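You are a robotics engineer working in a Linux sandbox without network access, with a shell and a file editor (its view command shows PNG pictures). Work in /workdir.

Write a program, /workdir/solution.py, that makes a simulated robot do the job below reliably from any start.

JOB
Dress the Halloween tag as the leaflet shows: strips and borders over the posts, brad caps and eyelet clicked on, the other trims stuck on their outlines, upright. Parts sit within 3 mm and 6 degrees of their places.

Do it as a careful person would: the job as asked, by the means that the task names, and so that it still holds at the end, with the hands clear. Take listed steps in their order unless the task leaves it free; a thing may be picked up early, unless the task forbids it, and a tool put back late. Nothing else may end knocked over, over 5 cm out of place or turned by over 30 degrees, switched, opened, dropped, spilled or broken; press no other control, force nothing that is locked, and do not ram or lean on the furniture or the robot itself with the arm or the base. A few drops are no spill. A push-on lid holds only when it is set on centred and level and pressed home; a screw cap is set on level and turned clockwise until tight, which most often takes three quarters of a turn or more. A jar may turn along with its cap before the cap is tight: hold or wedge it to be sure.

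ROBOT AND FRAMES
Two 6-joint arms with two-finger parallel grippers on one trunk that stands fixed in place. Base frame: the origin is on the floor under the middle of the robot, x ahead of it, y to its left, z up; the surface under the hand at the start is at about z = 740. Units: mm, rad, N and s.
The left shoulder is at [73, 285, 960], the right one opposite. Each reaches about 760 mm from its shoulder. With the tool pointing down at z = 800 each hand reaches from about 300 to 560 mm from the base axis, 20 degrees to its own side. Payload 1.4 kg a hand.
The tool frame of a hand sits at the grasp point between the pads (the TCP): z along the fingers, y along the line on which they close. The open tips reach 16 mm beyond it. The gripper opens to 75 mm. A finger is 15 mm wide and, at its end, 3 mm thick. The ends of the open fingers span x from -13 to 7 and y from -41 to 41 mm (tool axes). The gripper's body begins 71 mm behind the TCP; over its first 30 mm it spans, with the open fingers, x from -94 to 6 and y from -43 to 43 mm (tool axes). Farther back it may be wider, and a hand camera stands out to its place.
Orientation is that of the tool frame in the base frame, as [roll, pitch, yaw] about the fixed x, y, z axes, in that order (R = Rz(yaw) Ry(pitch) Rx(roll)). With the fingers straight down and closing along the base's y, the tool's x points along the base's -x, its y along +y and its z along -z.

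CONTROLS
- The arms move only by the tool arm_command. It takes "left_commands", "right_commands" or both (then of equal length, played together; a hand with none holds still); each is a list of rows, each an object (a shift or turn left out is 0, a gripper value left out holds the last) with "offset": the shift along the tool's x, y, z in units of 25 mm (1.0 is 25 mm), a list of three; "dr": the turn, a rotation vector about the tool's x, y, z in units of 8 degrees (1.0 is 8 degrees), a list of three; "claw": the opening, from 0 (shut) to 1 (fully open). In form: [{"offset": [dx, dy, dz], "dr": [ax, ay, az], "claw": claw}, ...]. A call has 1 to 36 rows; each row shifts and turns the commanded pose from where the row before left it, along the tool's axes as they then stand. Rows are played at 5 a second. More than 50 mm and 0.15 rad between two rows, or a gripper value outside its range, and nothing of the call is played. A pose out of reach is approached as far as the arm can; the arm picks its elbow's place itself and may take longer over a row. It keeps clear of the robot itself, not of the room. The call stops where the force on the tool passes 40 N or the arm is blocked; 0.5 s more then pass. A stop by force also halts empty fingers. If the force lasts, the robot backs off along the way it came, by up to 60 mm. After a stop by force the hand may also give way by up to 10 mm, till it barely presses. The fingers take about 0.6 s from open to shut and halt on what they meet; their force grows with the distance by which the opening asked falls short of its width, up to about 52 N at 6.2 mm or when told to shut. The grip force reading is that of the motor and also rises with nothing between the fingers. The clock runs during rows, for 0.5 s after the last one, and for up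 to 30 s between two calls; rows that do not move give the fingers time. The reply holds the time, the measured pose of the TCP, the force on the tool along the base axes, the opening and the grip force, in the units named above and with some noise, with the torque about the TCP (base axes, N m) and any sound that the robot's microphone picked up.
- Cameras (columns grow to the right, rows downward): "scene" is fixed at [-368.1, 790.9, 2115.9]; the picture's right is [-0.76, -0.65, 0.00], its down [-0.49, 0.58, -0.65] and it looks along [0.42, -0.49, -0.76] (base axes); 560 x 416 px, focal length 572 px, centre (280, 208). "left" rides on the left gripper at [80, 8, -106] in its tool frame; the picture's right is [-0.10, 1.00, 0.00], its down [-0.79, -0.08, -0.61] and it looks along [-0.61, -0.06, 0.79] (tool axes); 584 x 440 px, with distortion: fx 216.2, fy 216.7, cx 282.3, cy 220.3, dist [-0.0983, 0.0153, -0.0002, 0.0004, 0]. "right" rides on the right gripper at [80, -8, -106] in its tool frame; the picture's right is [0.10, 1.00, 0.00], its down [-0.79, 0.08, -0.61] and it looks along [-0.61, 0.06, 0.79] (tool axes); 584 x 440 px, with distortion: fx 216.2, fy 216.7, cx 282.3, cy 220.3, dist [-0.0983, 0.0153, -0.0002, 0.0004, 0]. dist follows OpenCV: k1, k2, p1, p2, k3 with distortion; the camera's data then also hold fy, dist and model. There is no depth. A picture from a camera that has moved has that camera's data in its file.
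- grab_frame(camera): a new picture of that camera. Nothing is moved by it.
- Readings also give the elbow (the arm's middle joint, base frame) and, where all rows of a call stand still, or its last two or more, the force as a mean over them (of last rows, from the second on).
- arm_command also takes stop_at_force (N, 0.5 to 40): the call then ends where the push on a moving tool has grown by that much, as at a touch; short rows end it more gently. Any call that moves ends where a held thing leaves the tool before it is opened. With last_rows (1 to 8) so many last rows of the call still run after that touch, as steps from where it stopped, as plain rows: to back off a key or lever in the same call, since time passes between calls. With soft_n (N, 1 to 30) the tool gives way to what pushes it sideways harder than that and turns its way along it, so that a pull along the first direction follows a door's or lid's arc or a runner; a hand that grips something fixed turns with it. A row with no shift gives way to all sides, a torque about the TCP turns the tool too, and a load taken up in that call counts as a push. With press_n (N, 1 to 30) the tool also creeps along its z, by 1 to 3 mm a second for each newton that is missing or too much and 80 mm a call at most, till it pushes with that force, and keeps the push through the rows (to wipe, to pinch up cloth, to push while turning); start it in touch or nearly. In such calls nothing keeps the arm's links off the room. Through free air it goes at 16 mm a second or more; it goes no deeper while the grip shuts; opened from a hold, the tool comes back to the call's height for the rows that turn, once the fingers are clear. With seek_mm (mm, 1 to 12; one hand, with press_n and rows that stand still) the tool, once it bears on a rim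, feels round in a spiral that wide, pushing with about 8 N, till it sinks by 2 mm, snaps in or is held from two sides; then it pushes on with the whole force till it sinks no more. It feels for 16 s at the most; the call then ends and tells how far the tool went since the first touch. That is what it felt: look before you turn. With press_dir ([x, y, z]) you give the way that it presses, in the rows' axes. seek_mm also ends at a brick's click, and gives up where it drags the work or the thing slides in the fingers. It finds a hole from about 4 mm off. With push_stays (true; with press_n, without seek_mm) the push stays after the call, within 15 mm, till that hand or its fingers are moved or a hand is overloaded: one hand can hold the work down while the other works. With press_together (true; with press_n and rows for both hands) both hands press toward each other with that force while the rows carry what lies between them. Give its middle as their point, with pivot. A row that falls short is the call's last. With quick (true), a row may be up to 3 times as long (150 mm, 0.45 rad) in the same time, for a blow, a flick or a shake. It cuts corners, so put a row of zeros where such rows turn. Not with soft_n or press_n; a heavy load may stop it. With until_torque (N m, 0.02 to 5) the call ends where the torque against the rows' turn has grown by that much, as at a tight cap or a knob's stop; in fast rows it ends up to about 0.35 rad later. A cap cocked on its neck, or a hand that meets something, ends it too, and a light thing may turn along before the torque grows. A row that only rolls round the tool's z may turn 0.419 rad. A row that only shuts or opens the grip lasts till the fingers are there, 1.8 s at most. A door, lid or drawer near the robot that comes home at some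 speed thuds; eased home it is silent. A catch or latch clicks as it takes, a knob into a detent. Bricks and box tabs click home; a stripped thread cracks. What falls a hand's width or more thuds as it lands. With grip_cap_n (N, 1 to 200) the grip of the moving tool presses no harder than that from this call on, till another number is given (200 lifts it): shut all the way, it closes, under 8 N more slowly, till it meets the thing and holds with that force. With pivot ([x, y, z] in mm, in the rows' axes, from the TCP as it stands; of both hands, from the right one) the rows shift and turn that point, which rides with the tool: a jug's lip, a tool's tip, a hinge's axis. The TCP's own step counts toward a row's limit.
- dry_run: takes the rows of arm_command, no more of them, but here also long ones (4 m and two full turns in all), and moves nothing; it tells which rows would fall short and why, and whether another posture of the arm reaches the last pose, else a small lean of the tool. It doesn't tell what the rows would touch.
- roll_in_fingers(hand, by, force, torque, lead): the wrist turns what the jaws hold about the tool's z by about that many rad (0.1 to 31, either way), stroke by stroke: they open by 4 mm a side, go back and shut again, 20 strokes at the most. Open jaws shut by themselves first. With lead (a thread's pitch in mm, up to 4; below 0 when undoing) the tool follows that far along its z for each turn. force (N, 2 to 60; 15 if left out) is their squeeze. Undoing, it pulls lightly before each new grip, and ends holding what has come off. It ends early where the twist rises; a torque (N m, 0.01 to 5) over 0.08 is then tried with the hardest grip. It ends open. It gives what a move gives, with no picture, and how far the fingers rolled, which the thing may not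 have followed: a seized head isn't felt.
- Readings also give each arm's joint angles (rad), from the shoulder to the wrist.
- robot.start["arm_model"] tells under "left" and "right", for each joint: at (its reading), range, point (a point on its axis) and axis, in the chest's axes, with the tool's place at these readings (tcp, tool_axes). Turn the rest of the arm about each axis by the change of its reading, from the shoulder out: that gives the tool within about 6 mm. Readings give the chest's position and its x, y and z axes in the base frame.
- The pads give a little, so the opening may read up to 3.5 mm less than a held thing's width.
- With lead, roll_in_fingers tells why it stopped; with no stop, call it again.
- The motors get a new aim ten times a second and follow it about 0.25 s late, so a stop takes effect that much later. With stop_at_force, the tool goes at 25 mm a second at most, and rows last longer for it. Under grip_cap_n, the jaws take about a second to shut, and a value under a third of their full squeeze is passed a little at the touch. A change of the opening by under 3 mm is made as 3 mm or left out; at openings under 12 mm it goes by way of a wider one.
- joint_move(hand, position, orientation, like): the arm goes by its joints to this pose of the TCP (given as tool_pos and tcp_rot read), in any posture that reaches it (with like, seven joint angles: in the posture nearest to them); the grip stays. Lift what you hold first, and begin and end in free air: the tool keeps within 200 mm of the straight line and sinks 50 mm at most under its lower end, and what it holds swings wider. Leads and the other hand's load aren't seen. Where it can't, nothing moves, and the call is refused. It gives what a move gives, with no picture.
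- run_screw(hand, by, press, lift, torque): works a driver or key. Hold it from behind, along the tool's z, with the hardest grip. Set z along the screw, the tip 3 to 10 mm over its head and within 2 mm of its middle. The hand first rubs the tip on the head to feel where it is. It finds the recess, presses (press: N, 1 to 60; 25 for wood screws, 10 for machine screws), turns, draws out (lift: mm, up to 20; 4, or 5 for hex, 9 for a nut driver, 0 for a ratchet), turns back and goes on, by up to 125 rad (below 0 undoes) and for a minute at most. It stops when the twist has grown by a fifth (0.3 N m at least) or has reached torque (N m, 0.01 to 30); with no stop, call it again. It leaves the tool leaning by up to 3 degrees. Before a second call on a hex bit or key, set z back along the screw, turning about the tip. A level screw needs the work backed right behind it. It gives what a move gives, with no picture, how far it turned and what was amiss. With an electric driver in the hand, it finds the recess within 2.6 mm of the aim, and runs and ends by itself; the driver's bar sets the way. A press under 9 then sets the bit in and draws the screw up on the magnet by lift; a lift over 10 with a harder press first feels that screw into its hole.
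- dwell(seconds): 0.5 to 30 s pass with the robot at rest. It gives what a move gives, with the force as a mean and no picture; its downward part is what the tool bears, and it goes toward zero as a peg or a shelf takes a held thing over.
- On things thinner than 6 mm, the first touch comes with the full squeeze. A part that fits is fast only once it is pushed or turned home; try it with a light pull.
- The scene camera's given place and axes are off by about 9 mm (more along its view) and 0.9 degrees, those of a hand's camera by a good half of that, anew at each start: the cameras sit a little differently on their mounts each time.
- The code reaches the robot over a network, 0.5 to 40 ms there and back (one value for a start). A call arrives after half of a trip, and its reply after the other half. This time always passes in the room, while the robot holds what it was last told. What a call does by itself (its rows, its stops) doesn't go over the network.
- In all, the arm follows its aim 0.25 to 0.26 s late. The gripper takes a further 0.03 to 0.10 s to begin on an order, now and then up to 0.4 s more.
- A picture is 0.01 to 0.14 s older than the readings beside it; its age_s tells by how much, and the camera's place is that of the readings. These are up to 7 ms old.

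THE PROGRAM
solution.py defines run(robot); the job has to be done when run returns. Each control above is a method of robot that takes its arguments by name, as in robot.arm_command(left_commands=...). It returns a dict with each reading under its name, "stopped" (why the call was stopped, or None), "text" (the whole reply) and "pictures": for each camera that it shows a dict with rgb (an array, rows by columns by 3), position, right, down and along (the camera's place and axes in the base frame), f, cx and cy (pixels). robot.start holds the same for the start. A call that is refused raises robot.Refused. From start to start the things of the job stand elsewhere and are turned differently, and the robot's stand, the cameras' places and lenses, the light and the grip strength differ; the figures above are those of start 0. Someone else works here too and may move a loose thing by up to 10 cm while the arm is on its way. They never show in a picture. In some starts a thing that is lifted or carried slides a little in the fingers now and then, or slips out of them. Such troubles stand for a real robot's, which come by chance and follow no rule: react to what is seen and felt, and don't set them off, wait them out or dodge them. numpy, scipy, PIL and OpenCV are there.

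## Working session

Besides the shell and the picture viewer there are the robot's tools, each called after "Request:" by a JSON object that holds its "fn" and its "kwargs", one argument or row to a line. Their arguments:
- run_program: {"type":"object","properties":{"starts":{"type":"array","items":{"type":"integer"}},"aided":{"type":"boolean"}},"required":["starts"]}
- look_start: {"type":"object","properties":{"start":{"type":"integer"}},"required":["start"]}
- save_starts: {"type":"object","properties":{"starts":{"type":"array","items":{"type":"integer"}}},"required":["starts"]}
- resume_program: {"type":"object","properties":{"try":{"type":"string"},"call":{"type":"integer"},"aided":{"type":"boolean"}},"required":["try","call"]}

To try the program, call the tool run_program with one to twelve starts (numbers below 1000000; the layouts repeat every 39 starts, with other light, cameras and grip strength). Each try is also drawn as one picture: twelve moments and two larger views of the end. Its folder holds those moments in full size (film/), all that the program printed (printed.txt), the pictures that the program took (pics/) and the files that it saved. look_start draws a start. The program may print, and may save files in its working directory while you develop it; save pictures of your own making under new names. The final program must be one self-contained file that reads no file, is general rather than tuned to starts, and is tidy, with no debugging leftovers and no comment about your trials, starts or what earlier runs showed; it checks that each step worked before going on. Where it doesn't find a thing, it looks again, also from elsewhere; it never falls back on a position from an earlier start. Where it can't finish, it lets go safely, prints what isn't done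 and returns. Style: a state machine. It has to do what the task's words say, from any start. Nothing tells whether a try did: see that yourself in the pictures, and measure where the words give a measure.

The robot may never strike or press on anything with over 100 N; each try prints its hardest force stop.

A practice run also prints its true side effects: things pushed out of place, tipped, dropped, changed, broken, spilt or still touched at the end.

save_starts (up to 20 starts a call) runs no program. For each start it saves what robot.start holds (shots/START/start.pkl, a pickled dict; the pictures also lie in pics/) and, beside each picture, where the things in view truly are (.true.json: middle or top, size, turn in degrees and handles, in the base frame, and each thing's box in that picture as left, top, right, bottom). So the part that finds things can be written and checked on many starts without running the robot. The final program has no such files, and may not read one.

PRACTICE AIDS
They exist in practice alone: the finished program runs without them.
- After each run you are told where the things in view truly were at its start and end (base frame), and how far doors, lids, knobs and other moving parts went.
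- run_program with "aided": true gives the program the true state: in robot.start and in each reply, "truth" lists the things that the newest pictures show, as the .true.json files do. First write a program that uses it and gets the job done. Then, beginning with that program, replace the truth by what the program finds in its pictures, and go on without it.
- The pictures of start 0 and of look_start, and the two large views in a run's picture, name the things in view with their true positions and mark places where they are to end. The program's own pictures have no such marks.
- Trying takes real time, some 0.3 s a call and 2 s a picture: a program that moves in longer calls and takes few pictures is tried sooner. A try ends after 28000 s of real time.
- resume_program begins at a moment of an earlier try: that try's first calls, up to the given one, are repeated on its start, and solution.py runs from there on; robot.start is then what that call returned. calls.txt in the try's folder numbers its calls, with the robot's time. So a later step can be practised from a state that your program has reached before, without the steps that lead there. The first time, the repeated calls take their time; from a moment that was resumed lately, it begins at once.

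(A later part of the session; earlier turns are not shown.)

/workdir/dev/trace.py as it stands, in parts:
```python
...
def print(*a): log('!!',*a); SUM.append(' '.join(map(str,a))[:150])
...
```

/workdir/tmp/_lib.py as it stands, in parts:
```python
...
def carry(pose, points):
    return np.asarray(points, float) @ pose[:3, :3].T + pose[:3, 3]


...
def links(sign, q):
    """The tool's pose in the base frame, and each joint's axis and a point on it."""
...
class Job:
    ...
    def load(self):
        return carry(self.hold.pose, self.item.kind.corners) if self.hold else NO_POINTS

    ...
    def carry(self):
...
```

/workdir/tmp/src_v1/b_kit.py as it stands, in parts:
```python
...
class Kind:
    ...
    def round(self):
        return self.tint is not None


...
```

```bash
cd /workdir/runs && f(){ grep -v "steer\|SLOW" $1/trace.txt; }; echo 522; f 047_start522 | sed -n '/APPROACH eyelet/,$p' | grep -v "fit \|fault" | cut -c1-150 | head -40; echo 530; f 047_start530 | sed -n '/APPROACH eyelet/,$p' | grep "APPROACH\|!!\|confirm\|LAY\|CHOOSE" | cut -c1-150 | head -30; echo 526;  f 047_start526 | grep "eye" | tail -8 | cut -c1-170
```

```text
522
[550 t672 r1563 c21] APPROACH eyelet right at [-191.7 -140.5    6.9] 3/-5/2 gap 44 cost 20.6 to NONE [-154.  -130.     4.3]
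   look #553 r tag=None tool [-192.5 -140.6   32.9] 3/-5/2
     confirm False eyelet [-193.3 -129.9   -3.7] lean 92 yaw -87 
!! The eyelet is not where it was.
[553 t679 r1569 c21] CHOOSE 
[553 t679 r1569 c21] SEARCH 
   look #558 l tag=0.95/41 d[ 0.   1.2 -0.6] tool [-146.4  -78.6   70.4] -134/5/0
[558 t692 r1580 c21] CHOOSE eye(-191,-129,91)
[558 t692 r1580 c22] APPROACH eyelet left at [-190.2 -139.7    6.8] 4/-5/2 gap 32 cost 27.1 to NONE [-16.5 -98.    4.3]
   look #561 l tag=None tool [-190.  -140.3   35.1] 4/-5/2
     confirm False eyelet [-192.  -129.1   -3.8] lean 92 yaw -86 
!! The eyelet is not where it was.
[561 t700 r1587 c22] CHOOSE 
[561 t700 r1587 c22] SEARCH 
   look #566 r tag=0.81/68 d[ 0.3 -0.6  0. ] tool [-169.5 -184.1   96.6] 112/-10/0
[566 t715 r1598 c22] CHOOSE eye(-193,-129,91)
[566 t715 r1599 c23] APPROACH eyelet right at [-191.6 -139.7    6.9] 3/-5/2 gap 44 cost 25.6 to NONE [-103.5  -98.     4.3]
   look #569 r tag=None tool [-192.6 -139.8   34.6] 3/-5/2
     confirm False eyelet [-193.1 -129.1   -3.7] lean 92 yaw -87 
!! The eyelet is not where it was.
[569 t722 r1605 c23] CHOOSE 
!! DEV skip eyelet
[569 t722 r1605 c23] INSPECT 
   look #574 l tag=0.92/105 d[ 1.5 -0.1  0.2] tool [-74.6  20.4  58.3] -45/-10/0
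   look #577 l tag=0.95/159 d[-0.3 -1.8  0.2] tool [ 2.9 14.7 57.7] -38/-10/0
[577 t735 r1619 c23] FINISH 
!! The tag is dressed.
530
[838 t998 r2581 c28] APPROACH eyelet right at [  -1.4 -364.2    3.3] 38/0/0 gap 32 cost 12.7 to NONE [ -40.  -136.     4.3]
     confirm True eyelet [   2.6 -359.7   -3.7] lean 92 yaw -143 
[853 t1020 r2608 c29] LAY goal [ -40.  -136.     4.6] 90/0/0 open 29
[859 t1028 r2619 c29] CHOOSE eye(-35,-137,91)
[859 t1028 r2619 c29] APPROACH eyelet right at [ -35.9 -152.3   14.7] -90/-33/0 gap 32 cost 10.6 to CLICK [104.   0.   0.]
     confirm True eyelet [ -36.1 -137.3    4.3] lean 92 yaw -89 
[863 t1039 r2629 c30] APPROACH eyelet right at [ -36.  -143.8   11.3] 91/0/0 gap 32 cost 12.8 to NONE [ -50.  -146.     4.3]
     confirm True eyelet [ -36.  -137.6    4.3] lean 92 yaw -88 
[867 t1050 r2642 c30] APPROACH eyelet right at [ -35.6 -152.    14.8] -88/-33/0 gap 32 cost 10.6 to CLICK [104.   0.   0.]
     confirm True eyelet [ -36.2 -137.3    4.2] lean 92 yaw -89 
[871 t1062 r2654 c31] APPROACH eyelet right at [ -36.1 -143.8   11.3] 91/0/0 gap 32 cost 12.8 to NONE [ -50.  -146.     4.3]
     confirm True eyelet [ -35.9 -137.6    4.3] lean 92 yaw -89 
[875 t1073 r2665 c32] APPROACH eyelet right at [ -35.6 -152.    14.7] -89/-33/0 gap 32 cost 10.6 to CLICK [104.   0.   0.]
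     confirm True eyelet [ -36.3 -137.5    4.3] lean 92 yaw -89 
[879 t1084 r2675 c33] APPROACH eyelet right at [ -36.2 -144.    11.3] 91/0/0 gap 32 cost 12.8 to NONE [ -50.  -146.     4.3]
     confirm True eyelet [ -35.8 -137.5    4.3] lean 92 yaw -89 
[883 t1096 r2683 c33] APPROACH eyelet right at [ -35.5 -152.    14.7] -89/-33/0 gap 32 cost 10.6 to CLICK [104.   0.   0.]
     confirm True eyelet [ -36.2 -137.4    4.3] lean 92 yaw -89 
[887 t1107 r2693 c34] APPROACH eyelet right at [ -36.1 -143.9   11.3] 91/0/0 gap 32 cost 12.8 to NONE [ -50.  -146.     4.3]
     confirm True eyelet [ -35.7 -137.5    4.3] lean 92 yaw -89 
[891 t1119 r2702 c34] APPROACH eyelet right at [ -35.5 -152.    14.7] -89/-33/0 gap 32 cost 10.6 to CLICK [104.   0.   0.]
     confirm True eyelet [ -36.3 -137.3    4.2] lean 92 yaw -89 
[895 t1130 r2712 c35] APPROACH eyelet right at [ -36.2 -143.8   11.3] 91/0/0 gap 32 cost 12.8 to NONE [ -50.  -146.     4.3]
     confirm True eyelet [ -35.8 -137.6    4.3] lean 92 yaw -90 
[914 t1160 r2744 c36] LAY goal [ -50.  -146.     4.6] 90/15/0 open 29
[920 t1168 r2753 c36] CHOOSE eye(-50,-145,91)
!! DEV skip eyelet
!! The tag is dressed.
526
[529 t692 r1396 c20] CHOOSE eye(152,-283,92)
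!! No eyelet is in reach; looking again.
     confirm True eyelet [ 153.1 -276.7   -3.7] lean 92 yaw 165 
[532 t697 r1404 c21] CHOOSE eye(153,-276,91)
!! No eyelet is in reach; looking again.
     confirm True eyelet [ 149.8 -282.2    4.3] lean 92 yaw 162 
[535 t705 r1413 c22] CHOOSE eye(149,-282,91)
!! DEV skip eyelet
```

```bash
cd /workdir/runs && f(){ grep -v "steer\|SLOW" $1/trace.txt; }; echo 514; f 047_start514 | sed -n '/APPROACH brad/,/APPROACH cat/p' | grep "APPROACH\|!!\|confirm\|LAY\|CHOOSE" | cut -c1-140 | tail -42; echo 524;  f 047_start524 | sed -n '/APPROACH brad/,/APPROACH cat/p' | grep "APPROACH\|!!\|confirm\|LAY\|SEAT\|CLICK \$\|hold\|fault\|call" | cut -c1-140 | sed -n 5,50p
```

```text
514
[342 t520 r826 c30] APPROACH brad cap left at [-105.4  -94.4   11.6] -60/48/0 gap 30 cost 10.0 to NONE [-100. -100.   -5.]
     confirm True brad cap [ -98.4 -107.    -5. ] lean 0 yaw 129 
[347 t533 r841 c31] APPROACH brad cap right at [ -98.9 -107.3   12.3] 30/0/0 gap 30 cost 3.0 to CLICK [-100.   50.    6.]
     confirm True brad cap [ -98.2 -106.7    2.8] lean 90 yaw 121 
[352 t544 r856 c32] APPROACH brad cap left at [-105.5  -94.4   11.6] -59/48/0 gap 30 cost 10.0 to NONE [-100. -100.   -5.]
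     confirm True brad cap [ -98.4 -106.9   -5. ] lean 0 yaw 91 
[357 t557 r869 c33] APPROACH brad cap right at [ -98.8 -107.2   12.3] 30/0/0 gap 30 cost 3.0 to CLICK [-100.   50.    6.]
     confirm True brad cap [ -98.4 -106.7    2.8] lean 90 yaw 119 
[362 t568 r880 c34] APPROACH brad cap left at [-105.3  -94.2   11.6] -61/48/0 gap 30 cost 10.1 to NONE [-100. -100.   -5.]
     confirm True brad cap [ -98.4 -107.1   -5. ] lean 0 yaw 57 
[367 t581 r892 c35] APPROACH brad cap right at [ -98.9 -107.3   12.3] 30/0/0 gap 30 cost 3.0 to CLICK [-100.   50.    6.]
     confirm True brad cap [ -98.2 -106.8    2.8] lean 90 yaw 122 
[372 t592 r906 c36] APPROACH brad cap left at [-105.7  -94.6   11.6] -58/48/0 gap 30 cost 10.0 to NONE [-100. -100.   -5.]
     confirm True brad cap [ -98.3 -106.8   -5. ] lean 0 yaw 132 
[377 t605 r918 c36] APPROACH brad cap right at [ -98.8 -107.    12.3] 30/0/0 gap 30 cost 3.0 to CLICK [-100.   50.    6.]
     confirm True brad cap [ -98.2 -106.8    2.8] lean 90 yaw 120 
[382 t616 r933 c38] APPROACH brad cap left at [-105.4  -94.4   11.6] -60/48/0 gap 30 cost 10.0 to NONE [-100. -100.   -5.]
     confirm True brad cap [ -98.4 -107.1   -5. ] lean 0 yaw 67 
[387 t628 r948 c38] APPROACH brad cap right at [ -98.8 -107.3   12.3] 30/0/0 gap 30 cost 3.0 to CLICK [-100.   50.    6.]
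     confirm True brad cap [ -98.2 -106.9    2.8] lean 90 yaw 120 
[392 t640 r963 c39] CHOOSE eye(-162,-62,91) ora(28,-143,0) pur(-37,-269,0) gre(33,-246,21) bra(-98,-106,89) bra(137,-354,0)
!! DEV skip brad cap
[392 t640 r964 c40] APPROACH brad cap left at [-105.4  -94.5   11.6] -60/48/0 gap 30 cost 9.5 to NONE [-100. -100.   -5.]
     confirm True brad cap [ -98.2 -106.8   -5. ] lean 0 yaw 84 
[397 t653 r978 c41] APPROACH brad cap right at [ -98.7 -107.    12.3] 30/0/0 gap 30 cost 2.9 to CLICK [-100.  -50.    6.]
     confirm True brad cap [ -98.2 -106.9    2.8] lean 90 yaw 121 
[402 t665 r993 c42] APPROACH brad cap left at [-105.6  -94.6   11.6] -59/48/0 gap 30 cost 9.5 to NONE [-100. -100.   -5.]
     confirm True brad cap [ -98.2 -106.7   -5. ] lean 0 yaw 58 
[407 t677 r1007 c42] APPROACH brad cap right at [ -98.6 -106.9   12.3] 30/0/0 gap 30 cost 2.9 to CLICK [-100.  -50.    6.]
     confirm True brad cap [ -98.2 -106.8    2.8] lean 90 yaw 121 
[412 t688 r1019 c44] APPROACH brad cap left at [-105.6  -94.6   11.6] -59/48/0 gap 30 cost 9.5 to NONE [-100. -100.   -5.]
     confirm True brad cap [ -98.3 -107.    -5. ] lean 0 yaw 139 
[417 t701 r1033 c44] APPROACH brad cap right at [ -98.7 -107.2   12.3] 30/0/0 gap 30 cost 2.9 to CLICK [-100.  -50.    6.]
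     confirm True brad cap [ -98.3 -106.9    2.8] lean 90 yaw 120 
[422 t712 r1046 c45] APPROACH brad cap left at [-105.5  -94.5   11.6] -60/48/0 gap 30 cost 9.5 to NONE [-100. -100.   -5.]
     confirm True brad cap [ -97.8 -106.3    2.8] lean 90 yaw 126 
[450 t755 r1106 c46] LAY goal [-100.  -100.    -3.4] -165/-37/0 open 27
[456 t764 r1119 c46] CHOOSE eye(-162,-62,91) ora(28,-143,0) pur(-37,-269,0) gre(33,-246,21) bra(-99,-99,0) bra(137,-354,0)
[456 t764 r1119 c47] APPROACH brad cap right at [-99.6 -99.5  12.3] 30/0/0 gap 30 cost 2.9 to CLICK [-100.  -50.    6.]
     confirm True brad cap [-99.2 -99.2  -5. ] lean 0 yaw 132 
[484 t806 r1186 c47] CHOOSE eye(-162,-62,91) ora(28,-143,0) pur(-37,-269,0) gre(33,-246,21) bra(137,-354,0)
[484 t806 r1186 c47] APPROACH cat picture left at [-40.  233.1  20.8] -90/34/0 gap 68 cost 10.1 to GLUE [33.  0.  0.]
524
[181 t224 r405 c10] SEAT goal [76. 50.  6.] -30/15/0 open 27
     hold True [ 6.5 -0.1 17.7] anchors [76.1 49.7 14.7] gap 14.9 
     hold True [ 6.5 -0.1 17.7] anchors [73.5 50.6 10.8] gap 14.9 
     hold True [ 6.5 -0.1 17.7] anchors [73.5 50.5 10.8] gap 14.9 
     hold True [ 6.6 -0.2 17.8] anchors [75.7 50.2 12.7] gap 14.9 
     hold False [ 6.6 -0.2 17.8] anchors [75.6 50.3  6.8] gap 14.9 
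[200 t242 r450 c10] CLICK 
   call 201 ['heard: snap'] None
[204 t248 r465 c12] APPROACH brad cap right at [  54.9 -405.     5.7] 0/16/0 gap 30 cost 3.4 to CLICK [ 76. -50.   6.]
     confirm True brad cap [  57.9 -400.6  -13. ] lean 0 yaw 83 
     hold True [ 5.2  0.5 18.4] anchors [  57.9 -400.8   18.5] gap 14.6 
     hold True [ 5.4  0.3 18.5] anchors [ 75.8 -52.5  29. ] gap 14.6 
[221 t274 r501 c12] SEAT goal [ 76. -50.   6.] 45/16/0 open 27
     hold True [ 5.5  0.4 18.6] anchors [ 75.9 -50.7  14.1] gap 14.6 
     hold True [ 5.5  0.2 18.6] anchors [ 76.3 -50.7   8.2] gap 14.6 
[226 t280 r512 c12] CLICK 
!! The brad cap has not clicked; taking it anew where it stands.
[232 t292 r551 c13] APPROACH brad cap left at [ 75.6 -49.8  25.7] -30/8/0 gap 30 cost 3.0 to CLICK [ 76. -50.   6.]
     fault brad cap None 
     confirm False brad cap [ 76.  -50.    7.5] lean 0 yaw 0 
!! The brad cap is not where it was.
[237 t302 r566 c15] APPROACH brad cap right at [ 64.6 -88.4  11.9] 90/48/0 gap 30 cost 20.0 to NONE [ -26.1 -132.2    2.8]
     confirm True brad cap [ 65.2 -81.3   7. ] lean 180 yaw -143 
     hold False [-2.   0.  10.2] anchors [ 64.4 -81.8  27. ] gap 14.9 
     hold False [-2.   0.  10.2] anchors [ -30.3 -131.9   28.6] gap 14.9 
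[259 t341 r612 c16] LAY goal [ -26.1 -132.2    4.2] -30/-33/0 open 27
[266 t350 r631 c16] APPROACH brad cap right at [ -37.8 -125.5   12.3] -30/48/0 gap 30 cost 13.5 to NONE [ -20. -100.   -5.]
     confirm True brad cap [ -26.1 -132.5   -5. ] lean 0 yaw -159 
[269 t356 r637 c17] APPROACH brad cap left at [ -26.3 -132.    12.3] -60/0/0 gap 30 cost 3.1 to CLICK [ 76. -50.   6.]
     confirm True brad cap [ -25.8 -133.4    2.8] lean 90 yaw 148 
[274 t367 r653 c18] APPROACH brad cap left at [ -36.3 -126.8   11.9] -32/48/0 gap 30 cost 10.7 to NONE [ -50. -150.   -5.]
     confirm True brad cap [ -26.5 -133.9   -5. ] lean 0 yaw 129 
[277 t374 r660 c19] APPROACH brad cap left at [ -26.7 -133.4   12.3] -60/0/0 gap 30 cost 2.8 to CLICK [ 76. -50.   6.]
     confirm True brad cap [ -25.9 -133.5    2.8] lean 90 yaw 147 
[280 t379 r667 c20] APPROACH brad cap left at [ -36.2 -126.7   11.9] -33/48/0 gap 30 cost 10.7 to NONE [ -50. -150.   -5.]
     confirm True brad cap [ -26.4 -133.9   -5. ] lean 0 yaw 113 
[283 t385 r674 c21] APPROACH brad cap left at [ -26.7 -133.6   13.2] -45/8/0 gap 30 cost 2.8 to CLICK [ 76. -50.   6.]
     confirm True brad cap [ -27.2 -133.5   -5. ] lean 0 yaw 59 
     hold True [ 1.2 -0.5 18.3] anchors [ -28.6 -133.4   15. ] gap 15.6 
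     hold False [ 1.2 -0.5 18.3] anchors [ 75.  -50.8  30. ] gap 13.9 
[298 t405 r706 c21] SEAT goal [ 76. -50.   6.] -75/8/0 open 27
     hold False [ 1.2 -0.5 18.3] anchors [ 74.9 -50.4  12.6] gap 13.9 
     hold True [ 2.9 -0.3 19.9] anchors [ 74.8 -48.7   9. ] gap 13.9 
     hold False [ 2.9 -0.3 19.9] anchors [ 74.4 -48.6   8.8] gap 13.9 
[306 t413 r729 c22] CLICK 
!! The brad cap has not clicked; taking it anew where it stands.
```

```bash
cd /workdir/runs && sed -n '/^\[221 /,/^\[237 /p' 047_start524/trace.txt | cut -c1-170; sed -n '/^\[306 /,/APPROACH cat/p' 047_start524/trace.txt | grep -v "steer" | cut -c1-150 | head -40; cat ../tools/v1.py ../tools/d1.py ../tools/rp.py
```

```text
[221 t274 r501 c12] SEAT goal [ 76. -50.   6.] 45/16/0 open 27
     steer 0: [0.5 0.6] -> [0.5 0.6]
   look #223 r tag=0.88/361 d[ 0.3 -0.3  0.3] tool [ 76.4 -50.8  33.4] 45/15/0
     fit brad cap 0.94/0.89/15 moved [-0.1 -0.  -0.1] -> [ 75.9 -50.7  14.1] lean 0.2 yaw 44.8
     hold True [ 5.5  0.4 18.6] anchors [ 75.9 -50.7  14.1] gap 14.6 
     steer 1: [0.7 0.8] -> [0.5 1. ]
   look #226 r tag=0.87/354 d[-0.2  0.   0.1] tool [ 77.  -50.7  27.6] 45/15/0
     fit brad cap 1.00/1.00/16 moved [ 0.1 -0.1 -0. ] -> [ 76.3 -50.7   8.2] lean 0.2 yaw 44.8
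     hold True [ 5.5  0.2 18.6] anchors [ 76.3 -50.7   8.2] gap 14.6 
[226 t280 r512 c12] CLICK 
[229 t288 r539 c12] RELEASE 
!! The brad cap has not clicked; taking it anew where it stands.
[232 t292 r551 c12] CHOOSE ora(0,-193,0) eye(-81,-184,91) bra(-212,-171,0) bra(-108,-394,0) pur(-33,-270,0) gre(22,-287,0) bra(76,-50,0)
[232 t292 r551 c13] APPROACH brad cap left at [ 75.6 -49.8  25.7] -30/8/0 gap 30 cost 3.0 to CLICK [ 76. -50.   6.]
   look #237 l tag=0.91/253 d[0.1 1.2 0.2] tool [ 75.2 -49.1  48.2] -30/8/0
     fit brad cap 0.20/0.15/3 moved [-1.5  1.3 -0. ] -> [ 74.5 -48.7   7.5] lean 0.0 yaw 0.1
     fault brad cap None 
     confirm False brad cap [ 76.  -50.    7.5] lean 0 yaw 0 
!! The brad cap is not where it was.
[237 t302 r564 c13] CHOOSE ora(0,-193,0) eye(-81,-184,91) bra(-212,-171,0) bra(-108,-394,0) pur(-33,-270,0) gre(22,-287,0) bra(64,-80,179)
[306 t413 r729 c22] CLICK 
[309 t420 r768 c22] RELEASE 
!! The brad cap has not clicked; taking it anew where it stands.
[312 t424 r778 c22] CHOOSE ora(0,-193,0) eye(-81,-184,91) bra(-212,-171,0) bra(-108,-394,0) pur(-33,-270,0) gre(22,-287,0) bra(76,-50,0)
!! DEV skip brad cap
[312 t424 r778 c22] APPROACH brad cap left at [ 76.2 -49.6  24.8] -120/0/0 gap 30 cost 2.8 to CLICK [-100.   50.    6.]
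   look #315 l tag=0.91/422 d[ 0.6  1.1 -0.2] tool [ 77.3 -48.4  45.8] -120/0/0
     confirm True brad cap [ 72.8 -46.6  14.8] lean 90 yaw 106 
[315 t429 r784 c22] APPROACH brad cap left at [ 68.9 -32.9  23.6] -74/48/0 gap 30 cost 11.0 to NONE [ 20. 100.  -5.]
   look #318 l tag=0.88/360 d[-1.1 -1.3 -0.4] tool [ 69.2 -39.5  50.6] -74/22/0
     confirm True brad cap [ 71.6 -45.2   7. ] lean 0 yaw 92 
[318 t433 r791 c23] APPROACH brad cap left at [ 71.2 -45.2  25.2] 0/8/0 gap 30 cost 3.1 to CLICK [-100.   50.    6.]
   look #321 l tag=0.92/279 d[1.  1.6 0.7] tool [ 73.  -43.3  48.1] 0/8/0
     confirm True brad cap [ 71.5 -47.   14.7] lean 90 yaw 106 
[321 t438 r798 c24] APPROACH brad cap left at [ 67.6 -33.3  23.6] -74/48/0 gap 30 cost 11.0 to NONE [ 20. 100.  -5.]
   look #324 l tag=0.87/357 d[-1.1 -0.6 -0.5] tool [ 67.4 -39.2  48.7] -74/22/0
     confirm True brad cap [ 74.4 -58.9   2.8] lean 90 yaw 100 
[324 t443 r806 c25] CHOOSE ora(0,-193,0) eye(-81,-184,91) bra(-212,-171,0) bra(-108,-394,0) pur(-33,-270,0) gre(22,-287,0) bra(74,-58,89)
[324 t443 r808 c27] APPROACH brad cap right at [-109.3 -393.7    4.3] -30/0/0 gap 30 cost 3.2 to CLICK [-100.   50.    6.]
   look #329 r tag=None tool [-110.5 -394.    32.6] -30/0/0
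     confirm True brad cap [-107.3 -391.4  -13. ] lean 0 yaw -99 
[329 t454 r818 c27] REACH 
   look #333 r tag=None tool [-108.1 -391.6    4. ] -30/0/0
     fit brad cap 0.96/0.94/26 moved [ 0.7 -0.3  0. ] -> [-106.6 -391.7  -13. ] lean 0.1 yaw -30.0
[334 t460 r824 c27] GRIP 
   look #338 r tag=None tool [-107.8 -391.2   35.8] -30/0/0
     fit brad cap 0.80/0.74/12 moved [0.1 0.1 0. ] -> [-106.6 -391.7   18.9] lean 0.3 yaw -30.0
     fit brad cap 0.87/0.80/13 moved [0.  0.1 0.1] -> [-106.7 -391.7   19. ] lean 0.3 yaw -30.0
     hold False [-1.1  0.  16.9] anchors [-106.7 -391.8   18.9] gap 14.9 
[338 t465 r833 c28] CARRY 
   look #342 r tag=0.82/201 d[ 0.3 -0.3 -0.6] tool [-97.9  49.1  45.9] 150/0/0
     fit brad cap 0.80/0.75/12 moved [ 0.1 -0.2 -0.1] -> [-98.8  49.6  28.9] lean 0.3 yaw 149.7
     fit brad cap 0.80/0.75/12 moved [ 0.1 -0.3  0. ] -> [-98.7  49.4  29. ] lean 0.2 yaw 149.7
     hold False [-1.1  0.  16.9] anchors [-98.9  49.8  29. ] gap 14.9 
[342 t476 r849 c28] SEAT goal [-100.   50.    6.] 150/0/0 open 27
   look #344 r tag=0.83/181 d[ 0.1 -0.   0.1] tool [-98.2  48.8  31.4] 150/0/0
     fit brad cap 0.73/0.76/11 moved [ 0.1  0.1 -0.1] -> [-99.   49.6  14.4] lean 0.4 yaw 149.8
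     fit brad cap 0.73/0.68/11 moved [ 0.1  0.1 -0.1] -> [-99.   49.6  14.3] lean 0.9 yaw 149.7
     hold False [-1.1  0.  16.9] anchors [-99.1  49.5  14.5] gap 14.9 
   look #348 r tag=0.78/153 d[-0.4  0.4  0.1] tool [-98.7  48.7  24.4] 150/0/0
from rp import *
R=Run(sys.argv[1]); ns=eval(sys.argv[2]); N=sorted(R.N)
ims=[]
for n in ns:
    n=min(N,key=lambda m:abs(m-n)); v=R.view(n); f=v.d['fits']
    ims.append(label(draw(v,[(KINDS[k].shape,p) for k,p,sc,c in f[-1:]],int(sys.argv[4]) if len(sys.argv)>4 else 1,eval(sys.argv[5]) if len(sys.argv)>5 else None),'%d %s %s'%(n,v.d['state'],v.d['side'])))
sheet('/workdir/tmp/a.png',ims,int(sys.argv[3]) if len(sys.argv)>3 else 3)
from rp import *
def why(run,n,near,hue=GOLD_HUE):
    R=Run(run); v=R.view(n); B=v.bench; eye=v.pose[:3,3]; ground=B.ground()
    known = {h: [c for item in B.items if item.kind.hue == h and (item.placed or not item.kind.round) for c in item.corners()] + [LEAFLET, FLOOR] + POST_BODIES * (h == GOLD_HUE) for h in HUES}
    v.heed([]); P=[(h,p) for h,p in v.patches(known) if h==hue]
    print(run,n,'anch',v.anchored,'board hue',v.board_hue,'patches',[sighted(eye,p,near[2]).round(0) for h,p in P])
    for h,point in P:
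        if norm(sighted(eye,point,near[2])-near)>25: continue
        old=[i for i in B.items if i.kind.round and i.kind.hue==hue and i.off_sight(eye,point)<12]; v.heed(B.blockers(but=old[0] if old else None))
        pale = PALE_FIXTURES + [corners for item in B.items if not item.kind.round for corners in item.corners()]
        for level in levels_along(ground, eye, point, 7):
            portrait = Portrait(v, sighted(eye, point, level + 7), hue, pale); print(' level',level,'seen',portrait.share_seen,'old',len(old))
            for kind, lean, count, propped, handicap in RESTS:
                if kind.hue == hue:
                    turns = [tipped(lean, 2 * math.pi * k / count) for k in range(count)]
                    share, middle, turn = max(((*portrait.match(kind, turn), turn) for turn in turns), key=first)
                    middle = sighted(eye, middle, level + ((kind.middle - kind.corners) @ turn[2]).max()); guess=frame(middle - turn @ kind.middle, turn)
                    fit = v.fit(kind.shape, guess, resting_doubt(guess, 2.0, propped), v.reach(guess, 2.0))
                    print('   %s %d merit %.2f fit %.2f/%d total %.2f'%(kind.name,lean,share-handicap,fit.score,fit.count,share-handicap+.5*fit.score),middle)
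    return v
if __name__=='__main__':
    why('046_start485',43,np.array([54,-401,-7])); why('046_start485',46,np.array([54,-401,-7]))
    why('046_start485',138,np.array([90,0,9])); why('046_start485',141,np.array([90,0,9]))
from lib import *
KINDS={k.name:k for k in (STRIP,BONES,PUMPKINS,CAT,BAT,POISON,VENOM,*ROSETTES,CAP,EYELET)}
class Run:
    def __init__(s,name):
        s.dir=sorted(glob.glob(f'/workdir/runs/{name}*'))[0]; s.V=pickle.load(open(s.dir+'/views.pkl','rb'))
        P=[p for p in sorted(glob.glob(s.dir+'/pics/*.png'),key=lambda p:int(p.split('/')[-1].split('_')[0])) if '/000_' not in p]
        for v,p in zip(s.V,P): v['png']=p; assert v['side'] in p,(p,v['n'])
        s.N={v['n']:v for v in s.V}
    def view(s,n):
        d=s.N[n]; v=mkview(dict(d,rgb=cv2.imread(d['png'])[...,::-1])); v.anchored=d['anchored']
        v.tool=v.pose@inv(d['mount']); v.hand=hand_blockers(v.tool,d['gap']); v.d=d
        v.bench=Bench(); v.bench.items=[Item(KINDS[k],p.copy(),placed=pl) for k,p,pl in d['items']]
        return v
    def shown(s,n,scale=3,crop=None):
        v=s.view(n); f=v.d['fits']
        it=[(KINDS[k].shape,p) for k,p,sc,c in f[-1:]]
        return label(draw(v,it,scale,crop),'%d %s'%(n,v.d['state']))
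def ytr(T):
    y=T[:3,1]; roll=math.asin(y[2]); yaw=math.atan2(-y[0],y[1]); M=(spin(2,yaw)@spin(0,roll)).T@T[:3,:3]; return '%d/%d/%d'%(round(yaw/DEG),round(math.atan2(M[0,2],-M[2,2])/DEG),round(roll/DEG))
```

```bash
cd /workdir/tools && python v1.py 047_start524 "[223,226,237,300,303,306,315,318]" 4 3 "(130,100)" && python - <<'EOF'
import pickle,numpy as np
np.set_printoptions(precision=1,suppress=True,linewidth=200)
exec(open('lib.py').read())
M=pickle.load(open('../runs/047_start524/moves.pkl','rb'))
for m in M:
    if 224<=m['n']<=230 or 303<=m['n']<=310 or 198<=m['n']<=201:
        s=1 if m['side']=='right' else -1
        print(m['n'],m['state'],'gap',m['gap'],carry(links(s,m['q0'])[0],(0,0,18)),'->',carry(links(s,m['q1'])[0],(0,0,18)),m['force'],m['q1'].round(2))
EOF
```

```text
198 seat gap 14.9 [470.47 125.93 771.78] -> [470.25 126.34 765.1 ] [-0.2, 0.7, 2.7] [ 0.39  0.72  1.66  0.45  1.53 -0.08]
200 click gap 14.9 [470.25 126.34 765.1 ] -> [470.35 125.49 763.91] [0.1, 0.7, 0.5] [ 0.39  0.72  1.66  0.45  1.52 -0.08]
201 release gap 14.9 [470.35 125.49 763.91] -> [470.25 125.19 763.81] [-1.9, 0.3, 0.7] [ 0.39  0.72  1.66  0.45  1.52 -0.08]
224 seat gap 14.6 [463.67  42.53 771.95] -> [463.75  42.39 765.84] [-2.6, -1.1, 0.6] [ 0.69  1.08  0.96  0.81  1.52 -0.01]
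226 click gap 14.6 [463.75  42.39 765.84] -> [461.95  40.05 763.49] [-1.3, -1.6, -1.2] [ 0.69  1.08  0.96  0.82  1.52 -0.01]
227 click gap 14.4 [461.95  40.05 763.49] -> [459.36  36.77 760.52] [-2.7, -0.8, 0.5] [ 0.69  1.09  0.97  0.82  1.53 -0.01]
228 click gap 14.6 [459.36  36.77 760.52] -> [457.62  35.33 758.77] [1.3, 0.4, 1.2] [ 0.69  1.09  0.97  0.83  1.53 -0.01]
229 release gap 14.6 [457.62  35.33 758.77] -> [457.71  34.89 758.46] [-0.2, -0.7, 1.3] [ 0.69  1.09  0.96  0.84  1.53 -0.01]
230 release gap 14.6 [457.71  34.89 758.46] -> [457.71  34.79 758.56] [0.3, -0.5, -0.4] [ 0.69  1.09  0.96  0.84  1.53 -0.01]
304 seat gap 13.9 [463.02  26.01 767.5 ] -> [462.06  25.73 767.59] [-1.8, 0.7, 2.2] [ 0.61  0.99  1.12  0.88  1.47 -0.64]
306 click gap 13.9 [462.06  25.73 767.59] -> [459.    27.43 762.97] [-0.2, -0.2, -0.5] [ 0.61  1.    1.13  0.87  1.47 -0.64]
307 click gap 13.9 [459.    27.43 762.97] -> [459.38  26.76 761.88] [2.2, -2.3, 0.6] [ 0.61  0.99  1.14  0.86  1.47 -0.64]
308 click gap 13.9 [459.38  26.76 761.88] -> [459.01  27.14 760.79] [0.9, 0.0, 0.5] [ 0.61  0.99  1.15  0.85  1.47 -0.65]
309 release gap 13.9 [459.01  27.14 760.79] -> [458.81  26.84 760.59] [-0.6, -0.1, -0.2] [ 0.62  0.99  1.15  0.85  1.47 -0.65]
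310 release gap 13.9 [458.81  26.84 760.59] -> [459.11  27.14 760.69] [0.2, 0.1, -0.1] [ 0.61  0.99  1.15  0.85  1.47 -0.65]
```

View /workdir/tmp/a.png

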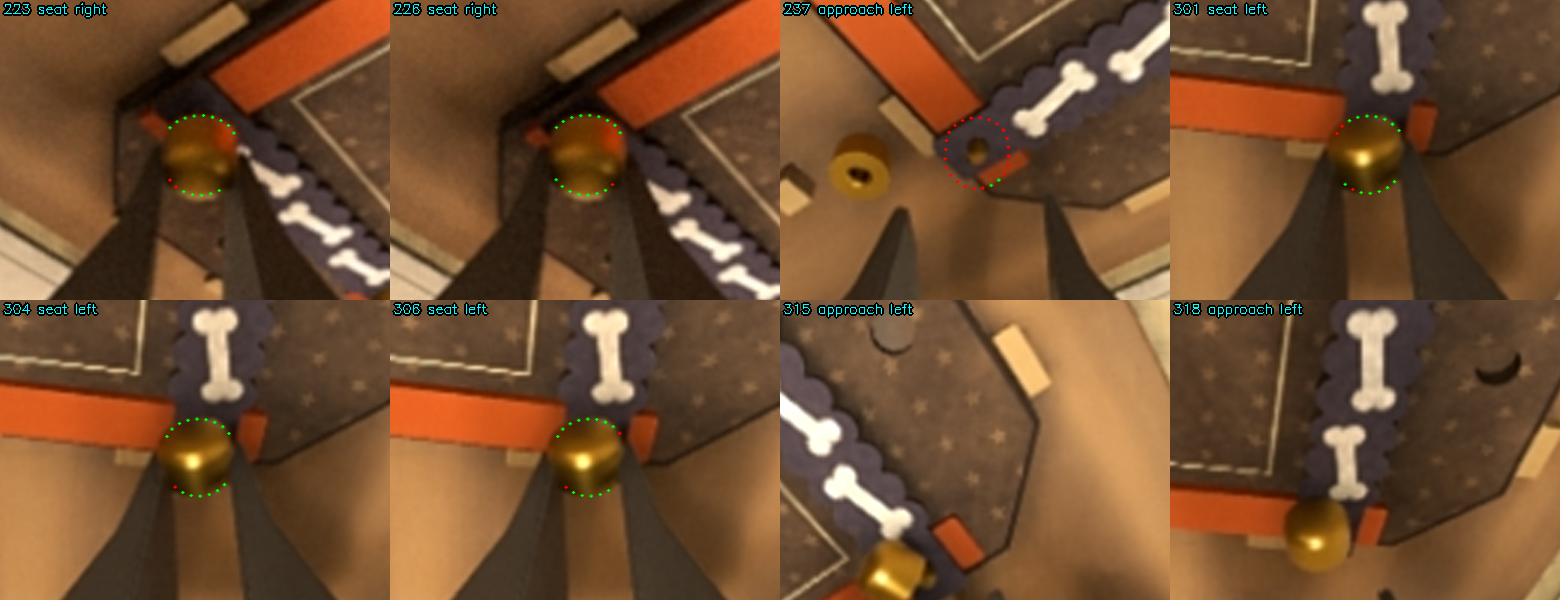

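```bash
cd /workdir/runs && f(){ grep -v "steer" $1/trace.txt; }; echo 509; f 047_start509 | sed -n '/APPROACH brad/,$p' | grep "APPROACH\|!!\|confirm\|LAY\|SEAT\|call\|SLOW" | cut -c1-130 | head -90
```

```text
509
[210 t260 r482 c13] APPROACH brad cap left at [-101.6 -142.3   14. ] -45/22/0 gap 30 cost 3.6 to CLICK [76. 50.  6.]
     confirm True brad cap [-100.8 -143.4   -5. ] lean 0 yaw -78 
[224 t279 r513 c13] SEAT goal [76. 50.  6.] -15/23/0 open 27
   call 234 ['heard: snap'] None
[237 t295 r548 c13] APPROACH brad cap left at [-208.9   71.9    5.8] -60/28/0 gap 30 cost 4.2 to CLICK [ 76. -50.   6.]
     confirm True brad cap [-207.8   69.8  -13. ] lean 0 yaw 30 
[255 t320 r585 c14] SEAT goal [ 76. -50.   6.] -30/29/0 open 27
   call 263 ['heard: snap'] None
[266 t335 r625 c14] APPROACH brad cap right at [ 151.1 -373.1    5.8] 0/28/0 gap 30 cost 4.5 to CLICK [-100.   50.    6.]
     confirm True brad cap [ 153.5 -371.5  -13. ] lean 0 yaw -53 
[285 t365 r664 c14] SEAT goal [-100.   50.    6.] 45/28/0 open 27
   call 293 ['heard: snap'] None
!! No brad cap is in sight; looking again.
[302 t386 r703 c17] APPROACH brad cap left at [-202.   -22.9    6.8] -120/-33/0 gap 30 cost 18.8 to NONE [-153.9  -67.8    2.8]
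     confirm True brad cap [-199.6  -19.1  -13. ] lean 0 yaw 47 
[307 t399 r718 c17] APPROACH brad cap left at [-200.   -19.     4.3] -15/0/0 gap 30 cost 2.6 to CLICK [-100.  -50.    6.]
     confirm True brad cap [-199.3  -18.    -1. ] lean 180 yaw -40 
[310 t407 r727 c18] APPROACH brad cap left at [-203.4  -10.9    3.9] -60/48/0 gap 30 cost 18.5 to NONE [-153.9  -72.2    2.8]
     confirm True brad cap [-198.6  -17.3   -1. ] lean 180 yaw -66 
[330 t439 r776 c19] LAY goal [-153.9  -72.2    3.7] -150/-37/0 open 27
!! DEV skip brad cap
[336 t447 r790 c19] APPROACH cat picture left at [-40.  230.   19.3] 90/0/0 gap 68 cost 5.4 to GLUE [33.  0.  0.]
     confirm True cat picture [-39.  230.1   3.1] lean 0 yaw 0 
[352 t476 r833 c20] LAY goal [33.  0.  0.] 90/0/0 open 60
[383 t509 r1101 c21] APPROACH bat left at [-125.1  230.    21.4] 0/22/0 gap 49 cost 4.0 to GLUE [ 48.8 -10.4   5. ]
     confirm True bat [-123.4  230.7    3.1] lean 0 yaw -0 
[400 t532 r1139 c21] LAY goal [ 48.8 -10.4   5. ] 0/24/0 open 46
[423 t556 r1183 c22] APPROACH poison label right at [  95.  -195.3   20.6] 90/44/0 gap 44 cost 8.9 to GLUE [-20.   20.5   0. ]
     confirm True poison label [  95.3 -191.6    2.7] lean 1 yaw -0 
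[444 t587 r1225 c23] LAY goal [-20.   20.5   0. ] 91/33/1 open 37
[476 t626 r1528 c23] APPROACH venom label right at [  95.  -268.3   21.4] 90/28/0 gap 39 cost 8.1 to GLUE [-20.  -20.5   0. ]
     confirm True venom label [  95.2 -271.6    2.8] lean 0 yaw 0 
   call 505 [] stopped in row 5 (right hand): the held thing left the tool; the commanded pose is now the measured one
!! Setback in grip: stopped in row 5 (right hand): the held thing left the tool; the commanded pose is now the measured one
[511 t671 r1563 c24] APPROACH venom label right at [  97.  -274.    21.4] 2/22/0 gap 51 cost 8.0 to NONE [ -30. -130.   -5.]
     confirm True venom label [  98.4 -274.3    3. ] lean 1 yaw 2 
[526 t690 r1583 c24] LAY goal [ -30.  -130.    -4.7] 45/23/1 open 48
[532 t698 r1593 c25] APPROACH venom label left at [ -32.5 -127.5   13.5] -45/16/0 gap 39 cost 4.3 to GLUE [-20.  -20.5   0. ]
     confirm True venom label [ -29.7 -129.6   -4.7] lean 0 yaw 44 
[549 t725 r1619 c25] LAY goal [-20.  -20.5   0. ] -89/18/0 open 36
   SLOW call 559 82 s for 2.4
[567 t744 r1861 c26] APPROACH orange rosette right at [ -39.3 -184.4   15.1] 30/22/0 gap 37 cost 3.4 to GLUE [-59.  28.   0.]
     confirm True orange rosette [ -38.2 -183.3   -5. ] lean 0 yaw -105 
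[583 t770 r1889 c27] LAY goal [-59.  28.   0.] 45/21/0 open 34
[603 t792 r1928 c27] APPROACH purple rosette right at [  28.3 -285.1   23.3] 15/16/0 gap 37 cost 3.0 to GLUE [-59.   0.   0.]
     confirm True purple rosette [  25.  -284.2    3.1] lean 0 yaw 4 
[620 t813 r1963 c28] LAY goal [-59.  -0.   0.] 75/15/1 open 34
   SLOW call 632 90 s for 2.3
   SLOW call 636 60 s for 1.5
[640 t834 r2275 c28] APPROACH green rosette right at [ -26.2 -251.4   14.7] 15/16/0 gap 37 cost 2.2 to GLUE [-59. -28.   0.]
     confirm True green rosette [ -26.2 -251.4   -5. ] lean 0 yaw -106 
[655 t855 r2302 c29] LAY goal [-59. -28.   0.] 75/16/0 open 34
[672 t873 r2329 c30] APPROACH eyelet right at [ -39.8 -367.2    4.3] -4/0/0 gap 32 cost 12.7 to NONE [ -18.  -193.5    4.3]
     confirm True eyelet [ -41.6 -367.4   -3.8] lean 92 yaw -2 
[690 t900 r2361 c31] LAY goal [ -18.  -193.5    4.6] 121/0/0 open 29
[696 t908 r2375 c31] APPROACH eyelet right at [ -25.9 -181.8   14.7] 122/-33/0 gap 32 cost 10.4 to CLICK [104.   0.   0.]
     confirm True eyelet [ -18.1 -193.2    4.3] lean 92 yaw 123 
!! Setback in grip: the eyelet is not between the fingers
[715 t934 r2406 c32] APPROACH eyelet right at [ -28.3 -183.8   14.7] 123/-33/0 gap 32 cost 13.0 to CLICK [104.   0.   0.]
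     confirm True eyelet [ -20.2 -194.3    4.3] lean 92 yaw 123 
[732 t961 r2444 c32] SEAT goal [104.4   0.4   1. ] 45/49/1 open 25
   call 744 [] stopped in row 11 (right hand): the arm was blocked (hand on something outside); the commanded pose is now the meas
!! Setback in click: stopped in row 11 (right hand): the arm was blocked (hand on something outside); the commanded pose is now th
[751 t992 r2509 c33] LAY goal [  70.  -136.     4.1] -91/-31/0 open 29
[757 t1000 r2519 c34] APPROACH eyelet right at [  69.8 -147.9   12.7] 89/34/0 gap 32 cost 15.3 to NONE [-96.5 -98.    4.3]
     confirm True eyelet [  68.8 -137.4    4.2] lean 92 yaw -89 
[761 t1012 r2530 c35] APPROACH eyelet right at [  69.  -151.9   14.7] -89/-33/0 gap 32 cost 12.0 to CLICK [104.   0.   0.]
     confirm True eyelet [  69.  -137.     4.3] lean 92 yaw -91 
[765 t1024 r2542 c36] APPROACH eyelet right at [  68.9 -146.2   12.7] 89/34/0 gap 32 cost 15.3 to NONE [-96.5 -98.    4.3]
     confirm True eyelet [  69.4 -138.3    4.2] lean 92 yaw -90 
[781 t1054 r2573 c36] LAY goal [-96.5 -98.    4.6] 30/34/0 open 29
[787 t1061 r2584 c37] APPROACH eyelet left at [-109.1 -105.2   15. ] -150/-33/0 gap 32 cost 10.9 to CLICK [104.   0.   0.]
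     confirm True eyelet [-95.9 -98.4   4.3] lean 92 yaw -150 
[812 t1102 r2636 c37] SEAT goal [104.6  -0.6  -0.1] -45/50/0 open 25
!! Setback in seat: the eyelet does not go into its hole
[989 t1275 r3009 c41] LAY goal [-32.  126.5   4.6] 60/-32/0 open 29
[995 t1283 r3020 c41] APPROACH eyelet left at [-26.3 138.   14.7] 59/-33/0 gap 32 cost 10.3 to CLICK [104.   0.   0.]
     confirm True eyelet [-34.3 125.9   4.3] lean 92 yaw 60 
[1024 t1318 r3060 c42] SEAT goal [104.9   0.   -0.1] 0/48/-1 open 29
!! Setback in seat: the eyelet does not go into its hole
[1200 t1491 r3439 c45] LAY goal [-32.  126.5   4.6] 62/-31/0 open 29
[1206 t1499 r3448 c45] APPROACH eyelet left at [-24.4 138.1  14.7] 62/-33/0 gap 32 cost 11.2 to CLICK [104.   0.   0.]
     confirm True eyelet [-31.8 125.3   4.3] lean 92 yaw 61 
[1232 t1535 r3493 c46] SEAT goal [104.2  -0.8   1.6] -75/49/-1 open 25
!! Setback in seat: the eyelet does not go into its hole
[1408 t1704 r4000 c49] LAY goal [ -26.5 -128.     4.6] -150/-33/0 open 29
!! DEV skip eyelet
!! The cat picture has moved; taking it again.
!! The bat has moved; taking it again.
!! The poison label has moved; taking it again.
```

```bash
cd /workdir/runs && f(){ grep -v "steer" $1/trace.txt; }; echo 516; f 047_start516 | sed -n '/APPROACH bone/,$p' | grep "APPROACH\|!!\|confirm\|SEAT\|fault\|SLOW\|CHOOSE ." | cut -c1-140 | head -48
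```

```text
516
[160 t201 r356 c17] APPROACH bone border left at [ 32.8 262.8  15.2] -90/48/10 gap 34 cost 15.3 to POSTS [76.  0.  3.]
     confirm True bone border [ 35.6 231.    3.1] lean 0 yaw -0 
[179 t246 r426 c27] SEAT goal [76.   0.   6.1] -90/48/16 open 27
     fault bone border None 
     fault bone border None 
     fault bone border None 
!! The bone border is not right; taking it again.
[202 t279 r498 c42] APPROACH bone border right at [ 75.1 -23.8  16.4] 90/48/-4 gap 30 cost 24.3 to POSTS [76.  0.  3.]
     confirm True bone border [76.5 10.9  2.9] lean 1 yaw 0 
[205 t300 r525 c49] APPROACH bone border right at [ 75.1 -44.6  17.8] 90/43/-7 gap 18 cost 20.3 to POSTS [76.  0.  3.]
     confirm True bone border [75.7 10.1  2.8] lean 1 yaw -1 
!! Setback in grip: the fingers have not closed on the bone border
[236 t347 r616 c56] CHOOSE eye(-207,114,92) eye(-164,7,91) bra(-111,-140,0) ora(-26,-130,0) bra(-203,-194,0) bra(-175,-378,0) pur(-37,-258,0
[236 t347 r624 c63] APPROACH bone border right at [ 73.6 -45.5  17.7] 90/43/-7 gap 18 cost 23.5 to POSTS [76.  0.  3.]
     confirm True bone border [-12.7 -70.2   5.6] lean 39 yaw 83 
[239 t358 r639 c69] APPROACH bone border left at [ 34.4 -68.1  19.4] -6/38/-26 gap 21 cost 27.3 to NONE [ 35. 230.   3.]
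     confirm True bone border [75.7  0.1  3. ] lean 0 yaw 0 
!! No bone border is in reach; looking again.
     confirm True bone border [75.7  0.7  2.9] lean 0 yaw -0 
!! DEV skip bone border
[249 t418 r722 c101] APPROACH pumpkin border left at [ 94.7 281.   13.6] 90/0/-19 gap 22 cost 19.6 to NONE [ 35. 230.   3.]
     confirm True pumpkin border [101.  230.4   3.1] lean 0 yaw -0 
[276 t458 r785 c102] APPROACH pumpkin border left at [ 33.6 239.1  14.6] -90/8/7 gap 43 cost 5.1 to POSTS [-100.    0.    3.]
     confirm True pumpkin border [ 32.6 230.9   3. ] lean 0 yaw -0 
[294 t487 r825 c103] SEAT goal [-100.     0.     6.6] -90/8/9 open 36
     fault pumpkin border 0.07 
[312 t505 r857 c103] APPROACH brad cap left at [-114.9 -137.3   13.5] -45/39/0 gap 30 cost 5.9 to CLICK [76. 50.  6.]
     confirm True brad cap [-112.2 -140.4   -5. ] lean 0 yaw -55 
[330 t528 r889 c104] SEAT goal [76. 50.  6.] -30/40/0 open 27
[342 t543 r926 c104] CHOOSE eye(-207,114,92) eye(-164,7,91) ora(-26,-130,0) bra(-203,-194,0) bra(-175,-378,0) pur(-37,-258,0) gre(20,-289,0)
[342 t543 r926 c104] APPROACH brad cap right at [-205.6 -195.7    5.7] 30/34/0 gap 30 cost 5.2 to CLICK [ 76. -50.   6.]
     confirm True brad cap [-203.1 -194.4  -13. ] lean 0 yaw 66 
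[362 t575 r974 c105] SEAT goal [ 76. -50.   6.] 30/34/0 open 27
[380 t595 r1020 c105] CHOOSE eye(-207,114,92) eye(-164,7,91) ora(-26,-130,0) bra(-175,-378,0) pur(-37,-258,0) gre(20,-289,0)
[380 t595 r1020 c105] APPROACH brad cap right at [-176.3 -378.6    4.3] -15/0/0 gap 30 cost 2.8 to CLICK [-100.   50.    6.]
     confirm True brad cap [-174.5 -377.2  -13. ] lean 0 yaw 89 
[394 t617 r1052 c106] SEAT goal [-100.   50.    6.] -60/0/0 open 27
[407 t633 r1087 c106] CHOOSE eye(-207,114,92) eye(-164,7,91) ora(-26,-130,0) pur(-37,-258,0) gre(20,-289,0)
!! No brad cap is in sight; looking again.
[466 t714 r1191 c109] CHOOSE eye(-207,114,92) eye(-164,7,91) ora(-26,-130,0) pur(-37,-258,0) gre(20,-292,0)
!! No brad cap is in sight; looking again.
!! DEV skip brad cap
!! No cat picture is in reach; looking again.
     confirm True cat picture [-38.9 230.    3. ] lean 0 yaw -0 
!! No cat picture is in reach; looking again.
     confirm True cat picture [-39.4 230.5   3. ] lean 0 yaw -0 
!! DEV skip cat picture
[474 t730 r1208 c110] APPROACH bat left at [-129.3  230.    20.6] 0/44/0 gap 49 cost 7.8 to GLUE [ 48.7 -10.    5. ]
```

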